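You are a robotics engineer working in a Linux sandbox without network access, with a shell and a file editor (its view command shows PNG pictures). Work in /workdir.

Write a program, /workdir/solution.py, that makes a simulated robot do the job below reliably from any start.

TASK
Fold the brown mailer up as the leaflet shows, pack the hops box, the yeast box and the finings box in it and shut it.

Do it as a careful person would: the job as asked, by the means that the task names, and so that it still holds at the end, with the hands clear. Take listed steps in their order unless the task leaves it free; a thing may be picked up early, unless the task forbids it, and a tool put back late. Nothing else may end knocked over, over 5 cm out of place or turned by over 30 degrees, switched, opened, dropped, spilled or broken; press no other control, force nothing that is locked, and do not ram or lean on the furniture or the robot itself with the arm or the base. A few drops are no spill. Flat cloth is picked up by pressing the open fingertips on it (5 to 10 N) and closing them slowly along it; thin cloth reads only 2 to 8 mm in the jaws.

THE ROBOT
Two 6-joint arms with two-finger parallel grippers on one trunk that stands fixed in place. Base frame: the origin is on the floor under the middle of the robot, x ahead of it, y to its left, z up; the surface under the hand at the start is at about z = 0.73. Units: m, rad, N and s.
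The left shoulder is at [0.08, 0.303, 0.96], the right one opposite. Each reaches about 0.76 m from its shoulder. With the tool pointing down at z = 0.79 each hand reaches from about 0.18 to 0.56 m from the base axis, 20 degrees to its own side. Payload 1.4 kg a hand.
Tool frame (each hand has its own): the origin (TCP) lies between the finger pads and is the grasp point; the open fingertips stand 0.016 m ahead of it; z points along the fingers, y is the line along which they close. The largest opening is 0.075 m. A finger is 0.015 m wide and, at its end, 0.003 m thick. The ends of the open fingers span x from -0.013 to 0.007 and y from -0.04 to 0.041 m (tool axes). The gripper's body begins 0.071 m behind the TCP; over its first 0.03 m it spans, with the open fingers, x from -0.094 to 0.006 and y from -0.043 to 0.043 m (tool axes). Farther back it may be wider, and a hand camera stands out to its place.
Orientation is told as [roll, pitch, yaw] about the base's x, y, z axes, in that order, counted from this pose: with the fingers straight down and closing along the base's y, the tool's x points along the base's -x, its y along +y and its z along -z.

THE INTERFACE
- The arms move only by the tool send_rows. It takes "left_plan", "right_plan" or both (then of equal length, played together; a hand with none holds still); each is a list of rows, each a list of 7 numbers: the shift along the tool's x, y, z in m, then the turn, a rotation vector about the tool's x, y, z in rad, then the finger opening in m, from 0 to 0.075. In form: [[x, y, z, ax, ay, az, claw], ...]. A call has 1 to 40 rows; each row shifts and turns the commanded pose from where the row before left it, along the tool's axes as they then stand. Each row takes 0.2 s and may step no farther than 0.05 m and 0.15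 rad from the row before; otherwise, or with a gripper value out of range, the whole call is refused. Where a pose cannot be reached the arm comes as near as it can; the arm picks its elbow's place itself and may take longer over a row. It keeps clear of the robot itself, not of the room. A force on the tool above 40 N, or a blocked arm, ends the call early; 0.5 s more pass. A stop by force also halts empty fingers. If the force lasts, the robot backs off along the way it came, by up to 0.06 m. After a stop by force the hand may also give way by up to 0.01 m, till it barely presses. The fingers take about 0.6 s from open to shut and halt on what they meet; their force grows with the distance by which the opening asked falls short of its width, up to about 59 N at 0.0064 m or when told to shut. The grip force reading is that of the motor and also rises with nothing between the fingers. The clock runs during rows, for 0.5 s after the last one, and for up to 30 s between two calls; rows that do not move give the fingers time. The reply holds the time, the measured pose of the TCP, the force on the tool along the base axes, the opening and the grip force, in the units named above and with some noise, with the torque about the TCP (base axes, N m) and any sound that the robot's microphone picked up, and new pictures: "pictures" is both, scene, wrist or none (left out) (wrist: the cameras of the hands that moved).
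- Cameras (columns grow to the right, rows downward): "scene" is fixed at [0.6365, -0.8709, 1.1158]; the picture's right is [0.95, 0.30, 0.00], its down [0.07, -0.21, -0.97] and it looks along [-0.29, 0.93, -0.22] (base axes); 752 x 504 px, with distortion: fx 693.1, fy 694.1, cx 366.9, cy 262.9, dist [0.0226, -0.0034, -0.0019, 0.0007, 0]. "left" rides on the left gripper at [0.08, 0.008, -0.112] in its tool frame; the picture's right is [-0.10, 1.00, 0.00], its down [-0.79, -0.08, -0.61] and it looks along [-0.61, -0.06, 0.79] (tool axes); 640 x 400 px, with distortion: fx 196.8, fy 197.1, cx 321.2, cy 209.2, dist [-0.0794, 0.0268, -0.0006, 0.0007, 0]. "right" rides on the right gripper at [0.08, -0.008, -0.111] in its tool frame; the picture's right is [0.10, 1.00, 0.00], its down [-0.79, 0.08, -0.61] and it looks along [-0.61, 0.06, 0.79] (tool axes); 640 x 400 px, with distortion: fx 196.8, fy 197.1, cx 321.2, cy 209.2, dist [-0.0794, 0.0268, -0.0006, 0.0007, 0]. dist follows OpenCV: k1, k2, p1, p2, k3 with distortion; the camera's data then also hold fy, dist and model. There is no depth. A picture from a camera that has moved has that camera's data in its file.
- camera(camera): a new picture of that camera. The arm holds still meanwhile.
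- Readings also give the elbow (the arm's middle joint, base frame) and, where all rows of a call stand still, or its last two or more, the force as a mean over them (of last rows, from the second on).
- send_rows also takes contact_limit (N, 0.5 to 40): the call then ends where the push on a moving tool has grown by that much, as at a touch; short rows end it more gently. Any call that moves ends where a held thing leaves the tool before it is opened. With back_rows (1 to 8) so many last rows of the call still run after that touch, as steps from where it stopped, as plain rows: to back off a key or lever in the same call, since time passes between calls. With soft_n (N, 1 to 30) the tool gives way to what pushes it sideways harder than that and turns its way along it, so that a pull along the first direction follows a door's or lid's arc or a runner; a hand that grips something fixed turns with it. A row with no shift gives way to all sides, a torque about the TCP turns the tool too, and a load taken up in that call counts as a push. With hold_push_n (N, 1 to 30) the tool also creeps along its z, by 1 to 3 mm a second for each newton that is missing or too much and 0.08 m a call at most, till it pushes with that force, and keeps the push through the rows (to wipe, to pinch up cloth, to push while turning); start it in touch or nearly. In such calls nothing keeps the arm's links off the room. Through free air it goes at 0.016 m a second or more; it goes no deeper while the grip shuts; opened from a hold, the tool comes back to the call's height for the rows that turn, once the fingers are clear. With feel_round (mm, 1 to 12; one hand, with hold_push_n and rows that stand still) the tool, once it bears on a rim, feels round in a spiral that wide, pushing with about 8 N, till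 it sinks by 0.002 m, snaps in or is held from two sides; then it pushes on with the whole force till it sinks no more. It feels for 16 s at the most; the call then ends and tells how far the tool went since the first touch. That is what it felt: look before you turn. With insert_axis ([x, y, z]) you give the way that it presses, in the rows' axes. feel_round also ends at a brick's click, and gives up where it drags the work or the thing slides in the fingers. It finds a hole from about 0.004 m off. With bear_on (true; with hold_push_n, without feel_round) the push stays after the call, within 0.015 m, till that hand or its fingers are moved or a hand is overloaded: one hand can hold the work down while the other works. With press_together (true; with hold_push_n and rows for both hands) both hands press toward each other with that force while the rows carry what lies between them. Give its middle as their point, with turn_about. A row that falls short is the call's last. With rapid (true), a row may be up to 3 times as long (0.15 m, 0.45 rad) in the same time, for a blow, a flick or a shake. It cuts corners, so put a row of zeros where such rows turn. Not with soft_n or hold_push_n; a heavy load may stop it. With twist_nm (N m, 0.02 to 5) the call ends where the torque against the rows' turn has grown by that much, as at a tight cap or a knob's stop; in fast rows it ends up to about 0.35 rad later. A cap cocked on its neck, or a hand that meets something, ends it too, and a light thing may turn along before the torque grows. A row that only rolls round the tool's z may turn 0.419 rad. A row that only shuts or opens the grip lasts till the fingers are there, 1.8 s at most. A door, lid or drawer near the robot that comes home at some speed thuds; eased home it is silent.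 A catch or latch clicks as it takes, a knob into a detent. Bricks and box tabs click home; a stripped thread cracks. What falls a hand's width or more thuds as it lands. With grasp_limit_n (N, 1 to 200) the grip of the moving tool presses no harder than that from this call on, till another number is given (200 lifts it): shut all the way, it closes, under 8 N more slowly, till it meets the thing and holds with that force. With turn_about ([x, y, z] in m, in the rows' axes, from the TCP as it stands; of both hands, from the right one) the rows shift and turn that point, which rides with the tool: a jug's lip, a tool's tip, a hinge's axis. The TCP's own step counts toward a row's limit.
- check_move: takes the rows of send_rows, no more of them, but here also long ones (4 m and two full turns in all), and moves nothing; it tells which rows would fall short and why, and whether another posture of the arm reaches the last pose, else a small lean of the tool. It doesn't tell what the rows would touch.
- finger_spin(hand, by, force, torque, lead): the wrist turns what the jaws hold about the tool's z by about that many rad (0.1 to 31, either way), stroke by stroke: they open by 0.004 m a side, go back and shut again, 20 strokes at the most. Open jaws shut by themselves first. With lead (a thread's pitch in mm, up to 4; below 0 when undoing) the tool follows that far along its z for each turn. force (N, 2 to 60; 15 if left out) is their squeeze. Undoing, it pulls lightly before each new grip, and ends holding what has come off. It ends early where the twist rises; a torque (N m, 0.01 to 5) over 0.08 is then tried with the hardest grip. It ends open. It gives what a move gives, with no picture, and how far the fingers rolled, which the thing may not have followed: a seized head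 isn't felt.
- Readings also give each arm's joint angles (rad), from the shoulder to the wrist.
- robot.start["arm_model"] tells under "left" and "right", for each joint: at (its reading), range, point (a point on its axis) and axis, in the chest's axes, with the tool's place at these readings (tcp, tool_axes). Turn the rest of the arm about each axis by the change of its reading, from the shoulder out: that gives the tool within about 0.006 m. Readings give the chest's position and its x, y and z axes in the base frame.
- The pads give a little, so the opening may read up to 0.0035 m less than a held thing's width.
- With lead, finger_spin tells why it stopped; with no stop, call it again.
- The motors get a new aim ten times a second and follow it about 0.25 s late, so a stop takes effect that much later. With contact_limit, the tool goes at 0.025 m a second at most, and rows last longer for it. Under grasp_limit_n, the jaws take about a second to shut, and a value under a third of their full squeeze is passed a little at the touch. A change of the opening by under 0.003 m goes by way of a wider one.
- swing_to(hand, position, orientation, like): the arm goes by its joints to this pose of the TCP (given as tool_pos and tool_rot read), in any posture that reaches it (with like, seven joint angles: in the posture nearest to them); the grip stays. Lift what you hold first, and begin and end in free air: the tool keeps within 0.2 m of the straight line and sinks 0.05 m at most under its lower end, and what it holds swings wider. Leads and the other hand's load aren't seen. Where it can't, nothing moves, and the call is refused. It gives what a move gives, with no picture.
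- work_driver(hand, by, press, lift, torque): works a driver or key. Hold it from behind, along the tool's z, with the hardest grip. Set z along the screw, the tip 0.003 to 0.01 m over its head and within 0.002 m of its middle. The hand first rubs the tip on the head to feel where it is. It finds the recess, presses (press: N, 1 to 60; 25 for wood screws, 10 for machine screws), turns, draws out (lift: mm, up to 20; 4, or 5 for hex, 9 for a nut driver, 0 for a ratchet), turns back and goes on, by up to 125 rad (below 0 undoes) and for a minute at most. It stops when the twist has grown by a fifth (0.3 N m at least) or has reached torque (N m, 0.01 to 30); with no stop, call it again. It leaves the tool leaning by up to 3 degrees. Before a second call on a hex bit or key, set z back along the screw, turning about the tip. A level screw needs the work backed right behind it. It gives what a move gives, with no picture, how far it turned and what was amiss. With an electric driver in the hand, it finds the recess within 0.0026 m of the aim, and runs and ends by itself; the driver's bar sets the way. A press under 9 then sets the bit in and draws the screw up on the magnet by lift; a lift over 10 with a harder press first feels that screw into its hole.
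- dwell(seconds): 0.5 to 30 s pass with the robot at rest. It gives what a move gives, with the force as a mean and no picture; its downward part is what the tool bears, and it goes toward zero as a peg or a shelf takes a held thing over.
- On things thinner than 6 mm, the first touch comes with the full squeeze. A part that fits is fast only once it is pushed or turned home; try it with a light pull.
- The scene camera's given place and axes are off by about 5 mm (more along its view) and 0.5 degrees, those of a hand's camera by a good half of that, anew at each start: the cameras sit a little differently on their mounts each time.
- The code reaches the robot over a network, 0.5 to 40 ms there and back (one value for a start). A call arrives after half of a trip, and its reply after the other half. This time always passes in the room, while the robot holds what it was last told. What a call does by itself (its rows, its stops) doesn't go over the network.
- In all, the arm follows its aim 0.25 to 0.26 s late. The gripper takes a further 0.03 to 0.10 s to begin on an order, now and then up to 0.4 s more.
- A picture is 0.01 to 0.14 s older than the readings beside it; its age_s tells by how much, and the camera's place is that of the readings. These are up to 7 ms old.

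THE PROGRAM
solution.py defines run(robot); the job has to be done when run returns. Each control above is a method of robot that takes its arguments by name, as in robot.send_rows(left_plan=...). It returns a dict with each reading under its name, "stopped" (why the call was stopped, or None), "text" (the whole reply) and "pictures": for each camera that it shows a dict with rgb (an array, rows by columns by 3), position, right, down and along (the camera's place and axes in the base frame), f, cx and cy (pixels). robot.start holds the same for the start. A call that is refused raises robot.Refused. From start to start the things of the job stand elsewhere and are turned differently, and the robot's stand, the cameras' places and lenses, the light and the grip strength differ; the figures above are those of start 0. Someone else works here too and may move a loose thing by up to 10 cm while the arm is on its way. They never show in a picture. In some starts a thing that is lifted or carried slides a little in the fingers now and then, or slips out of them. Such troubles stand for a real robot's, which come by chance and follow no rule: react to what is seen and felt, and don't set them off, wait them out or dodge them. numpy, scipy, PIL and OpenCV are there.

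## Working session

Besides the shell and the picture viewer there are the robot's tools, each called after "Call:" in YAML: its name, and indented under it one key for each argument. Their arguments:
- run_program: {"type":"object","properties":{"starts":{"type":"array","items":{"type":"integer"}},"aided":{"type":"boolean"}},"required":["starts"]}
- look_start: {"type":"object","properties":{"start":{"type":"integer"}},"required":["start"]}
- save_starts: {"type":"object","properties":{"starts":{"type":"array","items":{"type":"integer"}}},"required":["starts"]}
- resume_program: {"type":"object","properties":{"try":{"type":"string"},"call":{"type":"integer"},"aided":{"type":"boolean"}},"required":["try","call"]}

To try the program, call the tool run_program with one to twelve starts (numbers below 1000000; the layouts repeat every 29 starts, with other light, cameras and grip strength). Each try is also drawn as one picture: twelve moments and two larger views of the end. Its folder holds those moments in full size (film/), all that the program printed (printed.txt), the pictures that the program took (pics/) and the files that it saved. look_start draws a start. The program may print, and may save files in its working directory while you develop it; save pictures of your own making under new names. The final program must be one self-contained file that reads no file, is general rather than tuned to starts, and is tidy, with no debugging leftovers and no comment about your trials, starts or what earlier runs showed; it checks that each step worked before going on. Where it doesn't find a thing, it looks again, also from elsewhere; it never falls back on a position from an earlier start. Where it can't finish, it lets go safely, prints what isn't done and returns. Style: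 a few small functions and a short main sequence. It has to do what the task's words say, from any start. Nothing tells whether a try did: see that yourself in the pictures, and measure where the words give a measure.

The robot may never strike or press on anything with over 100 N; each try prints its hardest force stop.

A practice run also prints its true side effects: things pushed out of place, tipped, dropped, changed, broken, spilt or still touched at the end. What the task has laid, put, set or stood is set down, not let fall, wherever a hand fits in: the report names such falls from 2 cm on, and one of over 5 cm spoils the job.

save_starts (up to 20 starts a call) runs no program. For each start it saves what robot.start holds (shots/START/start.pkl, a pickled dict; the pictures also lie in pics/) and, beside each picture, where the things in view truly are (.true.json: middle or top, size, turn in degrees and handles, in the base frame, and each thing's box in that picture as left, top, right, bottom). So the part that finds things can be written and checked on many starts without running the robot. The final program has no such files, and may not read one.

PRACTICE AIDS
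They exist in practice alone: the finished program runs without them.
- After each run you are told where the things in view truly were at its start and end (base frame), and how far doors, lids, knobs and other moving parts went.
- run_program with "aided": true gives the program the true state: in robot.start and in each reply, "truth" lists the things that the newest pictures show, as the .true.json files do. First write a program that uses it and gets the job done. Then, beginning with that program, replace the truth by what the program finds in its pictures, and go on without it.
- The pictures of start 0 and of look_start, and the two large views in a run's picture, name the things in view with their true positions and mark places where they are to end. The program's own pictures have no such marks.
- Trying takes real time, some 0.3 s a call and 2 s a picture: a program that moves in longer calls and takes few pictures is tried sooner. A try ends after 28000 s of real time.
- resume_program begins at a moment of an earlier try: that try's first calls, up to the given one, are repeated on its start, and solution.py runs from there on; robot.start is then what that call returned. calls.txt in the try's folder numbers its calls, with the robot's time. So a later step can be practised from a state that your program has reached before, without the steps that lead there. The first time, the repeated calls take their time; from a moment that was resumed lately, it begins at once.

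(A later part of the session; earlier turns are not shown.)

```bash
cd /workdir && cat src/a_core.py src/b_card.py
```

```text
"""Fold the brown mailer, pack the three boxes in it and shut it.

Lengths are in mm and angles in degrees, except for joints (rad). The mailer's own axes are
u (toward the lid), v (to the left) and z (up from the table), from the middle of its base.
A side is +1 for left and -1 for right; most moves are written for the left and mirrored.
"""
import re
from contextlib import suppress
from functools import cached_property
from itertools import product

import cv2
import numpy as np
from scipy.ndimage import map_coordinates
from scipy.spatial.distance import cdist
from scipy.spatial.transform import Rotation

LEFT, RIGHT = SIDES = (1, -1)
SIDE_NAME = {LEFT: "left", RIGHT: "right"}
TABLE_HEIGHT = 730.0


class Trouble(Exception):
    """A step that could not be brought to its end."""


class Interrupted(Trouble):
    """A move that was stopped, or a grip that caught nothing; the step may be tried again."""


# ---------------------------------------------------------------- geometry

def frame(origin=(0, 0, 0), axes=np.eye(3)):
    matrix = np.eye(4)
    matrix[:3, :3], matrix[:3, 3] = axes, origin
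    return matrix


def turned(vector):
    return cv2.Rodrigues(np.asarray(vector, float))[0]


def nudge(six):
    """The frame of a shift (first three numbers) and a rotation vector (last three)."""
    return frame(six[:3], turned(six[3:]))


def on_table(x, y, yaw):
    return frame((x, y, 0), turned((0, 0, np.radians(yaw))))


def carry(matrix, points):
    return np.asarray(points, float) @ matrix[:3, :3].T + matrix[:3, 3]


def difference(start, end):
    """Shift and rotation vector that lead from one frame to another, in the axes of the first."""
    step = np.linalg.inv(start) @ end
    return np.r_[step[:3, 3], Rotation.from_matrix(step[:3, :3]).as_rotvec()]


def cos(degrees):
    return np.cos(np.radians(degrees))


def sin(degrees):
    return np.sin(np.radians(degrees))


def blend(key, table):
    """The values of a table, interpolated between its keys."""
    return [np.interp(key, list(table), column) for column in zip(*table.values())]


def sample(image, spots):
    """The values of an image at these spots (column, row)."""
    if image.ndim == 3:
        return np.stack([sample(layer, spots) for layer in np.moveaxis(image, 2, 0)], -1)
    return map_coordinates(image, [spots[..., 1], spots[..., 0]], order=1, mode="nearest")


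def in_mm(position):
    """A position as the robot tells it, in mm and counted from the table top."""
    return np.asarray(position, float) * 1000 - (0, 0, TABLE_HEIGHT)


# ---------------------------------------------------------------- arms

FINGERS_DOWN = np.diag([-1.0, 1.0, -1.0])
TIP_TO_TCP = frame((0, 0, -16))
WRIST_TO_TIP = np.array([44, 0, 182.5])
CAMERA_END = (100, 0, -135)
HAND_PARTS = (((10, 37, 0), (-70, 35, -87), (12, 50, -45), (8, 60, -87)),
              ((8, 0, -85), (8, 60, -85), (-10, 60, -140), (-10, 0, -140)))
CHEST_CORNER = (195, 392, 150)
JOINT_LOW = np.array([-2.583, -1.536, 0.78, -1.536, 0.035, -2.059])
JOINT_HIGH = np.array([3.019, 2.059, 3.054, 1.536, 3.107, 2.059])
STIFFNESS = np.array([300, 300, 300, 20, 20, 10]) * 1000
FRICTION_LAG = np.array([0.5, 3, 1.5, 8, 7.5, 11]) / 1000
# Errors of an arm: joint offsets, place of its foot, place of its camera, sag and backlash.
TRIM_USUAL = np.r_[np.zeros(18), 4, 2, 8, 4, 2, 2, -1.3, -1, 0, -2.2, -2.1, -3.5] / 1000
TRIM_SPREAD = np.r_[0.02, 0.015, 0.015, [0.04] * 3, 12, 8, 6, 0.006, 0.006, 1e-4, [3] * 3, [0.006] * 3,
                    [0.008] * 4, [0.002] * 2, [0.001] * 6]


def hand_axes(yaw, lean, pitch):
    """Yaw turns the jaws, lean tilts the pads, and pitch swings the fingers in the pads' plane."""
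    return Rotation.from_euler("ZXY", (yaw, lean, pitch), degrees=True).as_matrix() @ FINGERS_DOWN


def hand_frame(stop):
    """The fingertips' frame at a stop: x, y, z, yaw, lean, pitch, opening and the push (N) along x, y, z."""
    return frame(stop[:3], hand_axes(*stop[3:6]))


def opened(stop, opening):
    return np.r_[stop[:6], opening, stop[7:]]


def at_height(stop, z):
    """The same stop at another height, in free air."""
    return np.r_[stop[:2], z, stop[3:7], 0, 0, 0]


class Arm:
    """Kinematics of one arm, with the errors of its readings."""

    def __init__(self, side, reply):
        self.side, self.name = side, SIDE_NAME[side]
        self.foot = frame((60, 300 * side, 960 - TABLE_HEIGHT))
        self.trim = TRIM_USUAL.copy()
        self.drive = np.zeros(6)
        self.table_tint, self.way_back = None, []
        self.read(reply)
        self.restart(self.opening)

    def forward(self, q):
        """The fingertips' frame at these joint angles, seen from the arm's foot."""
        links = (((0, 0, 0), (0, 0, -self.side * q[0])), ((20, 0, 0), (0, q[1], 0)),
                 ((0, 0, 264), (0, q[2], 0)), ((-60, 0, 245), (0, q[3], 0)),
                 ((0, 0, 74), (self.side * (np.pi / 2 - q[4]), 0, 0)), ((0, 0, 0), (0, 0, -self.side * q[5])))
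        place, axes = np.zeros(3), np.eye(3)
        for offset, rotation in links:
            place, axes = place + axes @ offset, axes @ turned(rotation)
        return frame(place + axes @ WRIST_TO_TIP, axes)

    def inverse(self, tip):
        """The joint angles for a fingertip frame that is given from the arm's foot."""
        wrist, fingers, up = carry(tip, -WRIST_TO_TIP), tip[:3, 2], np.array([0, 0, 1.0])
        heading = np.arctan2(wrist[1], wrist[0])
        out = np.array([np.cos(heading), np.sin(heading), 0])
        sideways = np.arcsin(np.clip(fingers @ np.cross(up, out), -1, 1))
        dip = np.arctan2(fingers @ out, fingers[2]) % (2 * np.pi)
        reach, height = wrist @ out - 20 - 74 * np.sin(dip), wrist[2] - 74 * np.cos(dip)
        upper, fore, kink = 264, np.hypot(60, 245), np.arctan2(60, 245)
        bend = np.arccos(np.clip((reach ** 2 + height ** 2 - upper ** 2 - fore ** 2) / (2 * upper * fore), -1, 0.95))
        shoulder = np.arctan2(reach, height) - np.arctan2(fore * np.sin(bend), upper + fore * np.cos(bend))
        unrolled = out * np.cos(dip) - up * np.sin(dip)
        roll = np.arctan2(np.cross(unrolled, tip[:3, 0]) @ fingers, unrolled @ tip[:3, 0])
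        return np.array([-self.side * heading, shoulder, bend + kink, dip - shoulder - bend - kink,
                         np.pi / 2 + self.side * sideways, -self.side * roll])

    @staticmethod
    def joint_errors(q, drive, trim):
        dip = q[1] + q[2] + q[3]
        load = np.array([np.sin(q[1]), np.sin(q[1] + q[2]), np.sin(dip), -np.cos(q[4]) * np.cos(dip)])
        sag = trim[18:22] * load + np.r_[0, 0, trim[22:24]] * np.tanh(25 * load)
        return trim[:6] + np.r_[0, sag, 0] + trim[24:] * drive

    def true_tip(self, q, drive, trim):
        return self.foot @ nudge(trim[6:12]) @ self.forward(q + self.joint_errors(q, drive, trim))

    def joints_for(self, stop):
        """The joint readings at which the fingertips truly are at a stop."""
        q = self.inverse(np.linalg.inv(self.foot @ nudge(self.trim[6:12])) @ hand_frame(stop))
        return q - self.joint_errors(q, self.drive, self.trim)

    def give(self, q, push):
        """How far the soft joints give when the fingertips push with this force."""
        if not push.any():
            return 0
        levers = np.array([self.forward(q + step)[:3, 3] for step in np.eye(6) / 1000]) - self.forward(q)[:3, 3]
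        return levers * 1000 @ push / STIFFNESS

    def room(self, stop):
        """How far (rad) the joints stay from their limits at a stop, and the camera (dm) from the robot's chest."""
        q = self.joints_for(stop)
        camera = carry(hand_frame(stop), CAMERA_END)
        return min(*(q - JOINT_LOW), *(JOINT_HIGH - q), (np.abs(camera) - CHEST_CORNER).max() / 100)

    def read(self, reply):
        axes = Rotation.from_euler("xyz", reply[self.name + "_tool_rot"]).as_matrix() @ FINGERS_DOWN
        self.told = frame(in_mm(reply[self.name + "_tool_pos"]), axes) @ np.linalg.inv(TIP_TO_TCP)
        self.q = self.inverse(np.linalg.inv(self.foot) @ self.told)
        self.opening = reply[self.name + "_gripper_width"] * 1000
        self.force = reply[self.name + "_ft_force"]

    @property
    def tip(self):
        return self.true_tip(self.q, self.drive, self.trim)

    def standing(self, opening):
        """The stop at which the hand now is."""
        angles = Rotation.from_matrix(self.tip[:3, :3] @ FINGERS_DOWN).as_euler("ZXY", degrees=True)
        return np.r_[self.tip[:3, 3], angles, opening, 0, 0, 0]

    def restart(self, opening):
        """Count the next rows from where the arm stands."""
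        self.stop, self.aim, self.sent = self.standing(opening), self.q, self.told @ TIP_TO_TCP
        self.adrift, self.behind = True, False

    def step(self, stop):
        """The row that leads on toward a stop, aimed ahead by what the push and the joints' friction take."""
        turn = self.joints_for(stop) - self.aim
        haste = max(1, np.abs(turn).max() / 0.16)
        q, self.drive = self.aim + turn / haste, np.clip(self.drive + turn / 0.004, -1, 1)
        target = self.foot @ self.forward(q + FRICTION_LAG * self.drive + self.give(q, stop[7:])) @ TIP_TO_TCP
        step = difference(self.sent, target)
        rows = max(1, np.linalg.norm(step[:3]) / 49, np.linalg.norm(step[3:]) / 0.148)
        self.stop, self.aim, self.sent, self.behind = stop, q, self.sent @ nudge(step / rows), haste * rows > 1
        return np.r_[step[:3] / rows / 1000, step[3:] / rows, np.clip(stop[6], 0, 75) / 1000].tolist()


class Picture:
    """A picture, with the camera's place as well as it is known."""

    def __init__(self, data, arm=None):
        self.rgb, self.arm = np.asarray(data["rgb"]), arm
        self.lens = np.array([[data["f"], 0, data["cx"]], [0, data.get("fy", data["f"]), data["cy"]], [0, 0, 1.0]])
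        self.distortion = np.array(data.get("dist", np.zeros(5)), float)
        self.mount = frame(in_mm(data["position"]), np.array([data["right"], data["down"], data["along"]]).T)
        if arm:
            self.mount = np.linalg.inv(arm.told) @ self.mount
            self.q, self.drive, self.opening = arm.q, arm.drive, arm.opening

    @cached_property
    def logs(self):
        return np.log(cv2.GaussianBlur(self.rgb.astype(np.float32), (0, 0), 0.7) + 6)

    @cached_property
    def edges(self):
        return Edges(self)

    @cached_property
    def hand_mask(self):
        """The pixels that the camera's own open hand covers."""
        mask = np.zeros(self.rgb.shape[:2], np.uint8)
        for part, side in product(HAND_PARTS, SIDES):
            cv2.fillConvexPoly(mask, cv2.convexHull(np.int32(self.project(self.mount, np.multiply(part, (1, side, 1))))), 1)
        return mask

    def camera(self, trim=None):
        if not self.arm:
            return self.mount
        trim = self.arm.trim if trim is None else trim
        return self.arm.true_tip(self.q, self.drive, trim) @ self.mount @ nudge(trim[12:18])

    def project(self, camera, points):
        seen = (points - camera[:3, 3]) @ camera[:3, :3]
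        depth = np.maximum(seen[..., 2], 1.0)
        x, y = seen[..., 0] / depth, seen[..., 1] / depth
        k1, k2, p1, p2, k3 = self.distortion
        r = np.minimum(x * x + y * y, 6.0)
        gain = 1 + r * (k1 + r * (k2 + r * k3))
        x, y = x * gain + 2 * p1 * x * y + p2 * (r + 2 * x * x), y * gain + p1 * (r + 2 * y * y) + 2 * p2 * x * y
        return np.stack([x, y], -1) * np.diag(self.lens)[:2] + self.lens[:2, 2]

    def shows(self, pixels, border=4):
        return ((pixels > border) & (pixels < np.array(self.rgb.shape[1::-1]) - 1 - border)).all(-1)


class Rig:
    """Both arms and the cameras. The lane is the y along which the mailer is worked on."""

    def __init__(self, robot):
        self.robot, self.reply = robot, robot.start
        self.arms = {side: Arm(side, robot.start) for side in SIDES}
        self.lane, self.clicks = 0, 0

    def take(self, reply):
        self.reply = reply
        self.clicks += reply["text"].count("click")
        for arm in self.arms.values():
            arm.read(reply)

    def pictures(self):
        arms = {arm.name: arm for arm in self.arms.values()}
        return [Picture(data, arms.get(name)) for name, data in self.reply["pictures"].items()]

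    def path(self, ways, speed):
        """The hands' stops for each row of a move."""
        starts = [self.arms[side].stop for side in ways]
        for ends in zip(*ways.values()):
            legs = np.abs(np.subtract(ends, starts))
            rows = np.maximum(np.linalg.norm(legs[:, :3], axis=1) / (0.2 * speed), legs[:, 3:6].sum(1) / 7)
            for share in np.linspace(0, 1, int(max(rows + legs[:, 7:] @ (0.3, 0.3, 0.1))) + 2)[1:]:
                yield [opened(a + (b - a) * share, b[6]) for a, b in zip(starts, ends)]
            starts = ends

    def move(self, ways, speed=200, pictures="none", **options):
        """Lead each hand through its stops (ways: side -> stops), in step.

        A move is taken up again where it ends because card gave way between the jaws or a hand fell a little short."""
        arms, path = [self.arms[side] for side in ways], list(self.path(ways, speed))
        while path:
            plans, done = {arm.name + "_plan": [] for arm in arms}, [0]
            while done[-1] < len(path) and len(done) <= 40:
                for arm, stop in zip(arms, path[done[-1]]):
                    plans[arm.name + "_plan"].append(arm.step(stop))
                done.append(done[-1] + (not any(arm.behind for arm in arms)))
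            self.take(self.robot.send_rows(pictures=pictures if done[-1] == len(path) else "none", **plans, **options))
            slipped, short = (words in self.reply["text"] for words in ("left the tool", "out of reach"))
            cut = re.search(r"row (\d+).*(left the tool|short by)", self.reply["text"])
            passed = max(done[int(cut[1]) if cut else -1], short)
            for arm in self.arms.values() if self.reply["stopped"] else arms * short:
                arm.restart(arm.stop[6])
            if self.reply["stopped"] and not slipped:
                raise Interrupted("an arm was stopped")
            lack = max(np.linalg.norm(arm.tip[:3, 3] - stop[:3]) for arm, stop in zip(arms, path[passed - 1]))
            if short and lack > 30 and pictures != "wrist":
                raise Interrupted("a hand cannot get there")
            path = path[passed:]

    def swing(self, side, stop):
        """Go to a stop in free air by the joints; this also fixes the pose that rows count from."""
        arm = self.arms[side]
        arm.adrift, arm.behind = False, True
        while arm.behind:
            arm.step(opened(stop, arm.stop[6]))
        position = (arm.sent[:3, 3] + (0, 0, TABLE_HEIGHT)) / 1000
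        angles = Rotation.from_matrix(arm.sent[:3, :3] @ FINGERS_DOWN).as_euler("xyz")
        self.take(self.robot.swing_to(hand=arm.name, position=position.tolist(), orientation=angles.tolist()))

    def wait(self, seconds):
< truncated lines 335-371 >
...ints, normals = [], []
    for a, b in zip(corners, np.roll(corners, -1, 0)):
        length = np.linalg.norm(b - a)
        count = int(length / spacing) if length > 7.5 else 0
        for k in range(count):
            points.append((*(a + (b - a) * (k + 0.5) / count), 1.5))
            normals.append(np.array([b[1] - a[1], a[0] - b[0], 0]) * sense / length)
    return np.array(points), np.array(normals)


PANELS = cut_panels()
RIMS = {name: rim_of(panel[3]) for name, panel in PANELS.items()}
# Along a crease or a slit the rims of two panels lie together; each then counts by half.
RIM_SHARES = np.concatenate([
    np.where(cdist(points, np.vstack([RIMS[other][0] for other in RIMS if other != name])).min(1) < 4, 0.5, 1)
    for name, (points, _) in RIMS.items()])
HULLS = {name: rim_of(cv2.convexHull(np.float32(panel[3]))[:, 0], 7.5) for name, panel in PANELS.items()}
HULLS = {name: np.unique(np.c_[n, (p * n).sum(1)].round(4), axis=0) for name, (p, n) in HULLS.items()}


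class Mailer:
    """Where the mailer lies (x, y, yaw) and how far each crease is folded."""

    def __init__(self, place, folds=None):
        self.place = np.array(place, float)
        self.folds = dict(folds or dict.fromkeys(PANELS, 0.0))

    def frames(self):
        """For each panel, the frame that takes it from the flat blank to where it is."""
        frames = {None: on_table(*self.place)}
        for name, (parent, crease, way, _) in PANELS.items():
            axes = turned(np.radians(self.folds[name]) * np.array([way[1], -way[0], 0]))
            pivot = np.array([*crease, 1.5])
            frames[name] = frames[parent] @ frame(pivot - axes @ pivot, axes)
        del frames[None]
        return frames

    def rims(self):
        """Points on the panels' rims, with the outward direction and the face's normal at each."""
        parts = [(carry(matrix, RIMS[name][0]), RIMS[name][1] @ matrix[:3, :3].T,
                  np.tile(matrix[:3, 2], (len(RIMS[name][0]), 1))) for name, matrix in self.frames().items()]
        return [np.concatenate(column) for column in zip(*parts)]

    def hit(self, eye, points):
        """How far beyond each point the ray from the eye first meets card."""
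        nearest = np.full(len(points), np.inf)
        for name, matrix in self.frames().items():
            start, rays = carry(np.linalg.inv(matrix), eye), (points - eye) @ matrix[:3, :3]
            reach = (1.5 - start[2]) / (rays[:, 2] + 1e-9)
            spots = start + rays * reach[:, None]
            met = (reach > 0) & (spots @ HULLS[name][:, :3].T < HULLS[name][:, 3] + 0.5).all(1)
            nearest[met] = np.minimum(nearest, reach)[met]
        return (nearest - 1) * np.linalg.norm(points - eye, axis=1)

    def stop(self, side, u, v, z, yaw=0, lean=0, pitch=0, opening=0, finger=0, push=(0, 0, 0)):
        """A stop for a hand, given for the left side in the mailer's axes and mirrored for the right.

        With finger +1 or -1 the place is that of the pad on the hand's +y or -y side."""
        middle = np.array([u, v, z]) - hand_axes(yaw, lean, pitch)[:, 1] * finger * opening / 2
        place = carry(on_table(*self.place), middle * (1, side, 1))
        force = on_table(*self.place)[:3, :3] @ np.multiply(push, (1, side, 1))
        return np.r_[place, self.place[2] + yaw * side, lean * side, pitch, opening, force]

    def stop_on(self, side, folds, point, angles, opening=0, finger=0, push=(0, 0, 0)):
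        """A stop that is given on the flat blank and goes along with the last of these folded panels."""
        folds = {name if name in PANELS else (name, LEFT): angle for name, angle in folds.items()}
        panel = Mailer((0, 0, 0), dict.fromkeys(PANELS, 0) | folds).frames()[list(folds)[-1]]
        axes = panel[:3, :3] @ hand_axes(*angles) @ FINGERS_DOWN
        return self.stop(side, *carry(panel, point), *Rotation.from_matrix(axes).as_euler("ZXY", degrees=True),
                         opening, finger, push)


# ---------------------------------------------------------------- seeing the card

class Edges:
    """The edges in a picture that may have card behind them, sorted by the way they face."""

    def __init__(self, picture):
        shade = picture.logs[..., 1:].mean(2)
        slope = np.stack([cv2.Sobel(shade, -1, 1, 0), cv2.Sobel(shade, -1, 0, 1)]) / 8
        size = np.hypot(*slope)
        least = 1000 * max(0.016, 2.2 * np.percentile(size, 35))
        y, x = np.nonzero(cv2.Canny(*np.int16(slope * 1000), least, 1.8 * least, L2gradient=True))
        pixels, facing = np.c_[x, y], (slope[:, y, x] / size[y, x]).T
        before, after = sample(size, pixels - facing), sample(size, pixels + facing)
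        spots = pixels + facing * np.clip((after - before) / (4 * size[y, x] - 2 * (before + after) + 1e-9), -0.7, 0.7)[:, None]
        dark, light = (sample(picture.logs, spots + step * facing) @ [[1, 1], [0, -1], [-1, 0]] for step in (-2.5, 2.5))
        warm = dark[:, 0] > 0.22
        likely = np.r_[warm, warm & (light[:, 0] > 0.22) & (np.abs(dark[:, 1] - light[:, 1] - 0.08) > 0.045)]
        pixels, self.spots, facing = np.r_[pixels, pixels][likely], np.r_[spots, spots][likely], np.r_[facing, -facing][likely]
        self.nearest = np.zeros((16, *size.shape), np.min_scalar_type(len(pixels)))
        for k, nearest in enumerate(self.nearest):
            members = np.flatnonzero(facing @ (cos(22.5 * k), sin(22.5 * k)) > cos(24))
            index = np.full(size.shape, -1)
            index[0, 0], index[pixels[members, 1], pixels[members, 0]] = 0, members
            labels = cv2.distanceTransformWithLabels(np.uint8(index < 0), cv2.DIST_L2, 5, labelType=cv2.DIST_LABEL_PIXEL)[1]
            nearest[:] = index[index >= 0][labels - 1]

    def near(self, pixels, facing):
        """For each pixel, the nearest edge that faces the same way."""
        way = np.round(np.arctan2(facing[..., 1], facing[..., 0]) * 8 / np.pi).astype(int)
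        x, y = np.moveaxis(np.clip(pixels + 0.5, 0, np.array(self.nearest.shape[:0:-1]) - 1).astype(int), -1, 0)
        return self.spots[self.nearest[way, y, x]]


class Outline:
    """The rims of the card that should show in a picture, each paired with the nearest edge in it."""

    def __init__(self, picture, camera, mailer):
        points, outward, faces = mailer.rims()
        eye = camera[:3, 3]
        along = np.cross(outward, faces)
        beyond = np.cross(along, points - eye)
        beyond *= (np.sign((beyond * outward).sum(1)) / np.linalg.norm(beyond, axis=1))[:, None]
        along *= np.sign((np.cross(beyond, along) * (points - eye)).sum(1))[:, None]
        offsets = faces * 1.5 * np.sign((faces * beyond).sum(1))[:, None]
        points = points + offsets
        pixels = picture.project(camera, points)
        index = np.flatnonzero(picture.shows(pixels) > sample(picture.hand_mask, pixels))
        for margin in (1.5, 5):
            index = index[mailer.hit(eye, (points + beyond * margin)[index]) > 12]
        self.picture, self.index, self.offsets = picture, index, offsets[index]
        self.ends = np.array([points[index], (points + along)[index]])
        self.facing, self.found, self.gaps = self.pair(camera, self.ends)
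        rays = points[index] - eye
        face_on = np.abs((faces[index] * rays).sum(1)) / np.linalg.norm(rays, axis=1)
        length = np.linalg.norm(np.subtract(*picture.project(camera, self.ends)), axis=1)
        self.weights = RIM_SHARES[index] * np.minimum(2 * length, 1) * np.minimum(5 * face_on, 1)

    def pair(self, camera, ends):
        """For short pieces of rim: the way they face in the picture, the nearest edges and how far off those are."""
        pixels, onward = self.picture.project(camera, ends)
        facing = (onward - pixels)[..., ::-1] * (1, -1)
        facing /= np.linalg.norm(facing, axis=-1, keepdims=True) + 1e-9
        found = self.picture.edges.near(pixels, facing)
        return facing, found, np.linalg.norm(found - pixels, axis=-1)

    def misses(self, camera, points, within):
        """How far (pixels) the rim points are from their edges, leaving out those that found none near by."""
        pixels = self.picture.project(camera, points[self.index] + self.offsets)
        return ((pixels - self.found) * self.facing).sum(1)[self.gaps < within]


def robust_fit(misses, values, usual, spread, noise, outlier=1, rounds=4):
    """Values that make the misses small, heeding outliers little, and their covariance."""
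    for _ in range(rounds):
        now = misses(values)
        slopes = np.array([(misses(values + step) - now) / step.sum() for step in np.diag(spread * 1e-3)]).T
        weights = 1 / (noise ** 2 + (now / outlier) ** 2)
        covariance = np.linalg.inv(slopes.T @ (slopes * weights[:, None]) + np.diag(spread ** -2.0))
        values = values - covariance @ (slopes.T @ (weights * now) + (values - usual) / spread ** 2)
    return values, covariance


def search(pictures, mailer, reach, swing, step=10):
    """Move the mailer to the place, within so many mm and degrees, where its outline best fits the pictures."""
    outlines = [Outline(picture, picture.camera(), mailer) for picture in pictures]
    steps = np.arange(-reach, reach + 1, step)
    shifts = np.stack(np.meshgrid(steps, steps, 0), -1).reshape(-1, 3)
    places, scores = [], []
    for turn in np.arange(-swing, swing + 0.1, step * 0.4):
        motion = on_table(*(mailer.place + (0, 0, turn))) @ np.linalg.inv(on_table(*mailer.place))
        gaps = [outline.pair(outline.picture.camera(), carry(motion, outline.ends[:, None, ::2]) + shifts[:, None])[2]
                for outline in outlines]
        places.extend(mailer.place + shifts + (0, 0, turn))
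        scores.extend((1 / (1 + (np.hstack(gaps) / (0.45 * step)) ** 2)).sum(1))
    mailer.place = places[np.argmax(scores)]


def support(pictures, mailer, blur=1.5):
    """How much of the outline finds an edge in the pictures, and how much of it should show."""
    outlines = [Outline(picture, picture.camera(), mailer) for picture in pictures]
    return np.sum([(outline.weights @ np.exp(-(outline.gaps / blur) ** 2 / 2), outline.weights.sum()) for outline in outlines], 0)


def merit(pictures, mailer, blur=1.5):
    return support(pictures, mailer, blur) @ (1, -0.35)


def refine(pictures, mailer, names):
    """Adjust the mailer's place and these folds till its outline lies on the edges near by."""
    def posed(values):
        return Mailer(values[:3], mailer.folds | dict(zip(names, values[3:])))

    def misses(values):
        points = posed(values).rims()[0]
        return np.concatenate([outline.misses(camera, points, within) for outline, camera in zip(outlines, cameras)])

    values = usual = np.r_[mailer.place, [mailer.folds[name] for name in names]]
    cameras = [picture.camera() for picture in pictures]
    for within in (6, 4, 2.5):
        outlines = [Outline(picture, camera, posed(values)) for picture, camera in zip(pictures, cameras)]
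        values, _ = robust_fit(misses, values, usual, np.full(len(values), 5.0), within / 3, rounds=2)
    return posed(values)


def track(pictures, mailer, ranges, reach=40):
    """The mailer as the pictures show it, within reach of where it was and with folds within these ranges."""
    mailer = Mailer(mailer.place, mailer.folds)
    search(pictures, mailer, reach, 0.4 * min(reach, 100), 8)
    for blur in (2.5, 1.5):
        mailer = refine(pictures, mailer, ranges)
        for name, (low, high) in ranges.items():
            options = [Mailer(mailer.place, mailer.folds | {name: angle}) for angle in np.arange(low, high, 4)]
            mailer = max(options + [mailer], key=lambda option: merit(pictures, option, blur))
    return refine(pictures, mailer, ranges)


def place_camera(picture, mailer):
    """Where the camera truly is, going by the flat blank: its frame, the covariance, the edges that agree."""
    camera, points, error = picture.camera(), mailer.rims()[0], np.zeros(6)
    for within in (24, 20, 16, 12, 8, 5, 3, 2):
        outline = Outline(picture, camera @ nudge(error), mailer)
        spread = np.r_[[12] * 3, [0.05] * 3] * (0.45 if within > 6 else 1)
        error, covariance = robust_fit(lambda x: outline.misses(camera @ nudge(x), points, within), error, 0, spread,
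                                       max(0.5, within / 6))
    return camera @ nudge(error), covariance, int((outline.gaps < 1.2).sum())


def finger_marks(picture):
    """Points on the fingertips, in the hand's frame, with the pixels at which they show."""
    for finger in (1, -1):
        mark = np.array([7.2, finger * (picture.opening / 2 + 1.1), -3])
        x, y = np.round(picture.project(picture.mount, mark)).astype(int) - 14
        crop = cv2.resize(picture.rgb[y:y + 28, x:x + 28].max(2).astype(np.float32), None, fx=5, fy=5,
                          interpolation=cv2.INTER_CUBIC)
        dark, light = np.percentile(crop[-20:], 8), np.median(crop[:50])
        mask = crop < (dark + light) / 2
        top = np.argmax(mask.sum(1) >= 6)
        if light > 2 * dark and 5 < top < 120 and 6 <= mask[top + 6].sum() < 40:
            yield mark, np.array([x, y]) + (np.array([np.flatnonzero(mask[top + 6]).mean(), top]) - 2) / 5


def calibrate(rig, mailer, sightings):
    """Fit both arms' errors and the blank's place to pictures of the flat blank.

    A sighting is a picture, the camera's frame in the mailer's axes and that frame's covariance."""
    arms, size = list(rig.arms.values()), len(TRIM_USUAL)
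    slack = np.diag(np.r_[[0.4] * 3, [0.0015] * 3] ** 2)
    weights = [np.linalg.cholesky(np.linalg.inv(4 * covariance + slack)).T for _, _, covariance in sightings]
    marks = [(picture, *mark) for picture, _, _ in sightings if picture.opening > 70 for mark in finger_marks(picture)]

    def misses(values):
        trims = {arm: TRIM_USUAL + TRIM_SPREAD * values[k * size:(k + 1) * size] for k, arm in enumerate(arms)}
        blank = on_table(*(mailer.place + values[-3:]))
        views = [weight @ difference(blank @ camera, picture.camera(trims[picture.arm]))
                 for (picture, camera, _), weight in zip(sightings, weights)]
        tips = [(picture.project(picture.mount @ nudge(trims[picture.arm][12:18]), mark) - pixel) / 0.5
                for picture, mark, pixel in marks]
        return np.concatenate(views + tips)

    values = np.concatenate([(arm.trim - TRIM_USUAL) / TRIM_SPREAD for arm in arms] + [np.zeros(3)])
    for outlier in (30, 6, 3, 2.5):
        values, _ = robust_fit(misses, values, 0, np.r_[np.ones(2 * size), 50, 50, 10], 1, outlier, rounds=1)
    for k, arm in enumerate(arms):
        arm.trim = TRIM_USUAL + TRIM_SPREAD * values[k * size:(k + 1) * size]
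    quality = np.median(np.abs(misses(values)))
    mailer.place += values[-3:]
    note('calibrated', len(sightings), round(quality, 2), round(np.percentile(np.abs(misses(np.r_[values[:-3], 0, 0, 0])), 90), 2)) if len(sightings) > 6 else 0  #D
    return quality
```

```bash
cd /workdir && tail -4 src/a_core.py; head -40 src/b_card.py; cat src/c_things.py src/d_moves.py src/d_survey.py src/h_main.py
```

```text
        self.take(self.robot.swing_to(hand=arm.name, position=position.tolist(), orientation=angles.tolist()))

    def wait(self, seconds):
        self.take(self.robot.dwell(seconds=seconds))


# ---------------------------------------------------------------- the mailer

def both_halves(half):
    return half + [(u, -v) for u, v in half[::-1]]


def cut_panels():
    """Each panel of the blank: its parent, a point of its crease, the way it extends, its outline."""
    panels = {
        "base": (None, (0, 0), (1, 0), both_halves([(61.4, 98.3), (-61.4, 98.3)])),
        "front": ("base", (-61.4, 0), (-1, 0), both_halves([(-61.4, 95), (-130.3, 95)])),
        "back": ("base", (61.4, 0), (1, 0), both_halves([(61.4, 95), (130.4, 95)])),
        "lid": ("back", (130.4, 0), (1, 0), both_halves([(130.4, 87), (250.1, 87)])),
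        "tuck": ("lid", (250.1, 0), (1, 0), both_halves([(250.1, 83), (292, 82), (302, 79), (309, 72), (312, 62)]))}
    ear = [(64.5, 95), (64.5, 150), (68, 153.5), (113, 153.5), (126.5, 131), (129.5, 95)]
    inner = [(58, 174.3), (55.5, 242), (44, 242), (43, 245.5), (22, 245.5), (21, 242)]
    wing = [(134, 87), (137, 106), (146, 120), (162, 135), (182, 148), (222, 148), (243, 87)]
    for side in SIDES:
        for name, parent, crease, outline in (
                ("front ear", "front", 95, [(-u, v) for u, v in ear]),
                ("back ear", "back", 95, ear),
                ("outer", "base", 98.3, [(62, 98.3), (62, 167.3), (-62, 167.3), (-62, 98.3)]),
                ("top", ("outer", side), 167.3, [(58, 167.3), (58, 174.3), (-58, 174.3), (-58, 167.3)]),
                ("inner", ("top", side), 174.3, inner + [(-u, v) for u, v in inner[::-1]]),
                ("wing", "lid", 87, wing)):
            panels[name, side] = parent, (0, crease * side), (0, side), [(u, v * side) for u, v in outline]
    return panels


def rim_of(outline, spacing=5):
    """Points along an outline and the outward direction at each."""
    corners = np.array(outline, float)
    sense = np.sign(cv2.contourArea(corners.astype(np.float32), oriented=True))
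    points, normals = [], []
    for a, b in zip(corners, np.roll(corners, -1, 0)):
        length = np.linalg.norm(b - a)
        count = int(length / spacing) if length > 7.5 else 0
        for k in range(count):


# ---------------------------------------------------------------- seeing the table and the boxes

GRID = np.stack(np.meshgrid(np.arange(0, 900, 5.0), np.arange(-600, 650, 5.0), 0, indexing="ij"), -1)[:, :, 0]
CORNERS = np.array([(x, y, z) for z in (0, 1) for x, y in ((-0.5, -0.5), (0.5, -0.5), (0.5, 0.5), (-0.5, 0.5))])
BOX_SIZE = {"hops": (74, 48, 17), "finings": (56, 38, 16), "yeast": (64, 44, 16)}


def grown(cells, mm):
    return cv2.distanceTransform(np.uint8(~cells), cv2.DIST_L2, 5) * 5 <= mm


def cells_under(points):
    """The cells of the grid within the hull of some points."""
    hull = cv2.convexHull(np.int32(np.round((np.asarray(points)[:, 1::-1] - GRID[0, 0, 1::-1]) / 5)))
    return cv2.fillConvexPoly(np.zeros(GRID.shape[:2], np.uint8), hull, 1) > 0


def cells_under_blank(place):
    return np.any([cells_under(carry(on_table(*place), points)) for points, _ in RIMS.values()], axis=0)


def tints(picture):
    """How much redder than green, and how much greener than blue, each pixel is."""
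    return picture.logs[..., :2] - picture.logs[..., 1:]


def map_table(rig, mailer, pictures):
    """The cells where bare table shows. Each arm learns the table's tint in its camera."""
    blank = cells_under_blank(mailer.place)
    around = grown(blank, 35) & ~grown(blank, 10)
    bare, seen, table_tints = 0.0, 0.5, {arm: [] for arm in rig.arms.values()}
    for picture in pictures:
        camera = picture.camera()
        pixels = picture.project(camera, GRID)
        tint, shade = sample(cv2.blur(tints(picture), (3, 3)), pixels), sample(picture.logs[..., 1], pixels)
        shown = picture.shows(pixels) & (np.linalg.norm(GRID - camera[:3, 3], axis=2) < 3 * camera[2, 3])
        warm = tint.sum(2) > 0.18
        table = around & shown & warm
        if table.sum() > 100:
            table_tints[picture.arm].append(np.median(tint[table], axis=0))
            off, light = tint - table_tints[picture.arm][-1], shade - np.median(shade[table])
            glaring = (light > 0.1) & (off < (0.045, 0.09)).all(2) & (tint.sum(2) > 0.3 * table_tints[picture.arm][-1].sum())
            bare += shown & (light > -0.65) & ((np.abs(off) < (0.045, 0.09)).all(2) | glaring)
            seen += shown & ((light > -0.65) | warm)
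    for arm, found in table_tints.items():
        arm.table_tint = np.median(found, axis=0)
    return cv2.medianBlur(np.uint8(bare / seen > 0.45), 5) > 0


def fit_box(picture, name, patch, floor):
    """The place at which a box covers a patch of pixels best, and by about how many mm that is in doubt."""
    camera = picture.camera()
    ways = np.array([cos(np.arange(0, 360, 15)), sin(np.arange(0, 360, 15))])

    def misses(values):
        corners = carry(on_table(*values[:3]), CORNERS * BOX_SIZE[name]) + (0, 0, floor)
        return (picture.project(camera, corners) @ ways).max(0) + values[3] - (patch @ ways).max(0)

    def doubt(values):
        shown, maybe_hidden = np.split(np.sort(misses(values)), [16])
        return scale * np.sqrt(np.mean(shown ** 2) + 0.04 * np.mean(maybe_hidden ** 2) + 0.25)

    ray = camera[:3, :3] @ np.r_[cv2.undistortPoints(patch.mean(0), picture.lens, picture.distortion).ravel(), 1]
    distance = (camera[2, 3] - floor - 10) / max(-ray[2], 1e-3)
    scale = distance * np.linalg.norm(ray) / picture.lens[0, 0]
    guesses = [np.r_[(camera[:3, 3] + ray * distance)[:2], yaw, 0] for yaw in (0, 45, 90, 135)]
    fits = [robust_fit(misses, guess, guess, np.array([30, 30, 30, 0.15]), 0.5, 4, rounds=5)[0] for guess in guesses]
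    return min(fits, key=doubt)[:3], min(map(doubt, fits))


def patches(mask):
    """The patches of a mask: each by itself, and also joined with those close by."""
    _, labels, stats, _ = cv2.connectedComponentsWithStats(cv2.morphologyEx(np.uint8(mask), cv2.MORPH_CLOSE, None))
    kept = (labels > 0) & (stats[labels, 4] > 40) & (stats[labels, 4] < 20000)
    groups = cv2.connectedComponents(cv2.dilate(np.uint8(kept), np.ones((21, 21))))[1] * kept
    single = [labels == label for label in np.unique(labels[kept])]
    joined = [groups == group for group in np.unique(groups[kept]) if np.ptp(labels[groups == group])]
    return [patch for patch in single + joined if patch.sum() > 90]


def spot_box(pictures, name, floor=0):
    """The place (x, y, yaw) of a box, from the picture that shows it best; None if none shows it well."""
    fits = [(None, 2.4)]
    for picture in pictures:
        red, yellow = np.moveaxis(tints(picture) - picture.arm.table_tint, 2, 0)
        colours = {"hops": (red < -0.2) & (yellow > -0.12), "finings": red - np.maximum(yellow, 0) > 0.24,
                   "yeast": yellow - 1.2 * np.abs(red) > 0.14}
        for patch in patches(colours[name]):
            pixels, around = np.argwhere(patch)[:, ::-1], cv2.dilate(np.uint8(patch), np.ones((13, 13))) > patch
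            if picture.shows(pixels, 1).all() and colours["hops"][around].mean() < 0.4:
                fits.append(fit_box(picture, name, pixels, floor))
    D.fits = fits  #D
    return min(fits, key=lambda fit: fit[1])[0]


# ---------------------------------------------------------------- basic moves

TRAVEL_HEIGHT = 130
# Places from which the hands look at the mailer: u, v, z, yaw, lean and pitch of the left one.
VIEWS = ((-70, 200, 190, -50, 0, -35), (-30, 190, 230, -80, 0, -15), (-40, 230, 230, -25, -15, -15))


def way_to(rig, side, stop, height=TRAVEL_HEIGHT):
    """Stops that lead up, across and down to a stop."""
    now = rig.arms[side].stop
    return [at_height(now, max(now[2], height)), at_height(stop, max(stop[2], height)), stop]


def travel(rig, stops, height=TRAVEL_HEIGHT, **options):
    rig.move({side: way_to(rig, side, stop, height) for side, stop in stops.items()}, **options)


def rest_stop(rig, side):
    return Mailer((0, rig.lane, 0)).stop(side, 330, 290, 170, -35, 0, -10, 75)


def check_grip(rig, side, least=0.8, most=7):
    if not least < rig.arms[side].opening < most:
        raise Interrupted("the jaws do not hold what they should")


def let_go(rig):
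    """Put back a box that is being carried, open the jaws and draw each hand back along its fingers."""
    for side, arm in rig.arms.items():
        with suppress(Interrupted):
            if arm.way_back and arm.opening > 25:
                rig.move({side: [at_height(arm.stop, max(arm.stop[2], 100)), *arm.way_back]}, speed=80)
        here, arm.way_back = arm.standing(min(arm.opening + 30, 75)), []
        back = np.r_[carry(hand_frame(here), (0, 0, -110 * (here[2] < 185))), here[3:]]
        with suppress(Interrupted):
            rig.move({side: [here] * 3 + [back]}, speed=100, grasp_limit_n=200)


def across(mailer, side, u, v, yaw=0, finger=1, pitch=-15):
    """Stops for a finger that works across the crease at (u, v): so far out from it, so high, leaning so."""
    out = hand_axes(yaw, 0, 0)[:2, 1] * finger

    def stop(distance, z, lean, opening=0, inward=0, down=0):
        return mailer.stop(side, *((u, v) + out * distance), z, yaw, lean * finger, pitch, opening, finger,
                           (*(-out * inward), -down))
    return stop


def land(rig, stops, height=TRAVEL_HEIGHT):
    """Set the fingertips down at these stops; how much higher than expected each hand feels its ground."""
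    travel(rig, {side: at_height(stop, stop[2] + 10) for side, stop in stops.items()}, height)
    hovering = {side: rig.arms[side].force[2] for side in stops}
    for depth in (0.5, 2.5, 4.5, 6.5):
        rig.move({side: [np.r_[at_height(stops[side], stops[side][2] - depth)[:7], 0, 0, -4]] for side in hovering}, speed=20)
        hovering = {side: force for side, force in hovering.items() if rig.arms[side].force[2] < force + 3}
    return {side: np.eye(10)[2] * (rig.arms[side].tip[2, 3] - stop[2]) for side, stop in stops.items()}


def lift_edge(rig, side, flap, length, hold, angle=44, force=10):
    """Bend a flap up off the table by friction on its edge, while the other hand holds the card down."""
    def stop(turn, down):
        return flap(length * cos(turn), length * sin(turn) + 1, 0.6 * turn - 11, 60, force * cos(turn),
                    force * sin(turn) + down) + ground[side]

    ground = land(rig, {side: flap(length + 3, 1, -11, 70), -side: hold})
    rig.move({side: [flap(length - 3, 1, -11, 60, 3, 6) + ground[side], stop(0, 7)], -side: [hold + ground[-side]] * 2})
    rig.move({side: [stop(0, down) for down in (5, 3, 1, -1)]
              + [stop(turn, -1) for turn in (2, 5, *np.linspace(9, angle, 7))]}, speed=30)  #D lifted
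    rig.move({side: [flap(length, length * sin(angle), -11, 70), flap(length + 15, length * sin(angle), -11, 70)]})


def hold_down(rig, side, hold, height=TRAVEL_HEIGHT):
    rig.move({side: [hold + land(rig, {side: hold}, height)[side]]})


def bear_on(rig, side, push):
    """Push on in a line from where the fingertips are, harder and harder, till the hand feels this force."""
    arm = rig.arms[side]
    start = arm.tip[:3, 3]
    for share in (0.4, 0.8, 0.8, 0.9, 1, 1.1, 1.2, 1.3):
        reached = start + push * (push @ (arm.tip[:3, 3] - start)) / (push @ push)
        rig.move({side: [np.r_[reached, arm.stop[3:7], share * push]] * 3}, speed=30)  #D bear
        if np.linalg.norm(arm.force) > np.linalg.norm(push):
            break


def look(rig, mailer, goal=None, sides=SIDES):
    """Find the mailer anew. The goal holds the folds that were worked on, with the angles they should be within."""
    goal = goal or {}
    springy = [name for name in ("back", "lid", "front") if mailer.folds["back"] > 10 and mailer.folds[name]]
    ranges = {name: (mailer.folds[name] - 20, mailer.folds[name] + 20) for name in springy}
    ranges |= {name: (min(low, -4), high + 26) for name, (low, high) in goal.items()}
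    hoped = Mailer(mailer.place, mailer.folds | {name: np.mean(limits) for name, limits in goal.items()})
    anchor = Mailer((np.clip(mailer.place[0], 340, 420), np.clip(mailer.place[1], -80, 80), 0))
    pictures = []
    for view in VIEWS:
        rig.move({side: way_to(rig, side, anchor.stop(side, *view, 75), 100) for side in sides}, pictures="wrist")
        pictures += rig.pictures()
        for side in sides:
            arm = rig.arms[side]
            if arm.adrift or np.linalg.norm(arm.tip[:3, 3] - arm.stop[:3]) > 4:
                rig.swing(side, anchor.stop(side, *view))
        for reach in (40, 144):
            found = max((track(pictures, guess, ranges, reach) for guess in (hoped, mailer)[:1 + bool(goal)]),
                        key=lambda option: merit(pictures, option))
            met, expected = support(pictures, found)
            if met > 0.55 * expected:
                mailer.place, mailer.folds = found.place, found.folds
                report(mailer, met / expected, ranges)  #D
                return
    raise Trouble("the mailer is not to be seen")


def attempt(rig, mailer, goal, step, *arguments):
    """Try a step and look at the outcome; by how many degrees the folds then miss their goal."""
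    try:
        step(rig, mailer, *arguments)
    except Interrupted:
        note("interrupted", step.__name__)  #D
        let_go(rig)
    look(rig, mailer, goal)
    return max((abs(mailer.folds[name] - np.clip(mailer.folds[name], *goal[name])) for name in goal), default=0)


def achieve(rig, mailer, complaint, goal, step, *arguments, tries=3):
    """Try a step till the folds are within their goal; at the last try, close to it will do."""
    if all(attempt(rig, mailer, goal, step, *arguments) > leeway for leeway in [0] * (tries - 1) + [6]):
        raise Trouble(complaint)


# Views of the flat blank: a sideways shift of both hands, then x, y, z, yaw, lean and pitch of the left one.
SURVEY = ((0, -10, 190, 220, -35, 0, -15), (0, -30, 170, 170, 0, -10, 0), (-80, 20, 140, 90, -80, 0, -25),
          (-90, 60, 140, 130, -40, -20, -20), (-70, -30, 140, 80, 20, -30, 0), (0, 30, 150, 70, -90, 10, 0),
          (80, 80, 150, 90, 0, -25, -15), (90, -20, 140, 130, -70, -15, -10), (70, 40, 140, 80, -20, 0, 8),
          (0, -20, 150, 70, 10, -5, -25), (0, 50, 170, 150, -60, 15, 5), (0, 160, 170, 180, -70, 0, -20),
          (0, 150, 270, 190, 0, 0, -25), (0, 0, 330, 190, 0, 0, -5))


def sight_blank(picture, mailer):
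    """The sighting of the flat blank in a picture; it is sought all over the table if it is not where expected."""
    guess = Mailer(mailer.place)
    for _ in range(2):
        camera, covariance, agreeing = place_camera(picture, guess)
        if agreeing > 110:
            mailer.place = guess.place
            return picture, np.linalg.inv(on_table(*guess.place)) @ camera, covariance
        search([picture], guess, 210, 54, 15)
    return None


def survey(rig, mailer):
    """Look at the flat blank from many postures, to learn where it lies and where the hands truly are.

    Gives the pictures and the share of them that showed the blank well."""
    for _ in range(3):
        pictures, sightings = [], []
        for shift, u, v, z, *angles in SURVEY:
            anchor = Mailer((np.clip(mailer.place[0], 330, 360), np.clip(mailer.place[1], -50, 50), 0))
            stops = {side: anchor.stop(side, u, v + shift * side, z, *angles, opening=75) for side in SIDES}
            rig.move({side: [stop] * 2 for side, stop in stops.items()}, pictures="wrist")
            pictures += rig.pictures()
            sightings += filter(None, (sight_blank(picture, mailer) for picture in pictures[-2:]))
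            if 0 < len(sightings) < 6:
                calibrate(rig, mailer, sightings)
        if len(sightings) > 12 and calibrate(rig, mailer, sightings) < 1:
            return pictures, len(sightings) / len(pictures)
    raise Trouble("the flat mailer is not to be seen")


# ---------------------------------------------------------------- the job

def prepare(rig):
    """Find everything and make room; the mailer, lying flat in its lane, and the places of the boxes."""
    for side in sorted(SIDES, key=lambda side: -side * rig.arms[side].stop[1]):
        rig.swing(side, np.array([340, 260 * side, 200, 0, 0, -10, 75, 0, 0, 0.0]))
    mailer = Mailer((340, 0, 0))
    pictures, well_seen = survey(rig, mailer)
    bare = map_table(rig, mailer, pictures)
    boxes = {name: spot_box(pictures, name) for name in BOX_SLOT}
    boxes = {name: find_box(rig, name) if place is None else place for name, place in boxes.items()}
    covered = np.any([cells_under_blank(mailer.place)] + [cells_under_box(*box) for box in boxes.items()], axis=0)
    free = bare | grown(covered, 15)
    place = choose_lane(rig, mailer, free)
    note("lane", place, rig.lane)  #D
    clear_the_way(rig, mailer, boxes, free, place)
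    look(rig, mailer)
    slide(rig, mailer, place)
    if well_seen < 0.8:
        survey(rig, mailer)
        look(rig, mailer)
    return mailer, boxes


def run(robot):
    rig, undone = Rig(robot), ["folding the mailer", *(f"packing the {name} box" for name in BOX_SLOT), "shutting it"]
    try:
        mailer, boxes = prepare(rig)
        fold_up(rig, mailer)
        del undone[0]
        for name, place in boxes.items():
            pack(rig, mailer, name, place)
            del undone[0]
        shut(rig, mailer)
        print("The mailer is folded, packed and shut.")
    except (Trouble, robot.Refused) as trouble:
        let_go(rig)
        print(f"Stopped because {trouble}. Not done: {', '.join(undone)}.")
```

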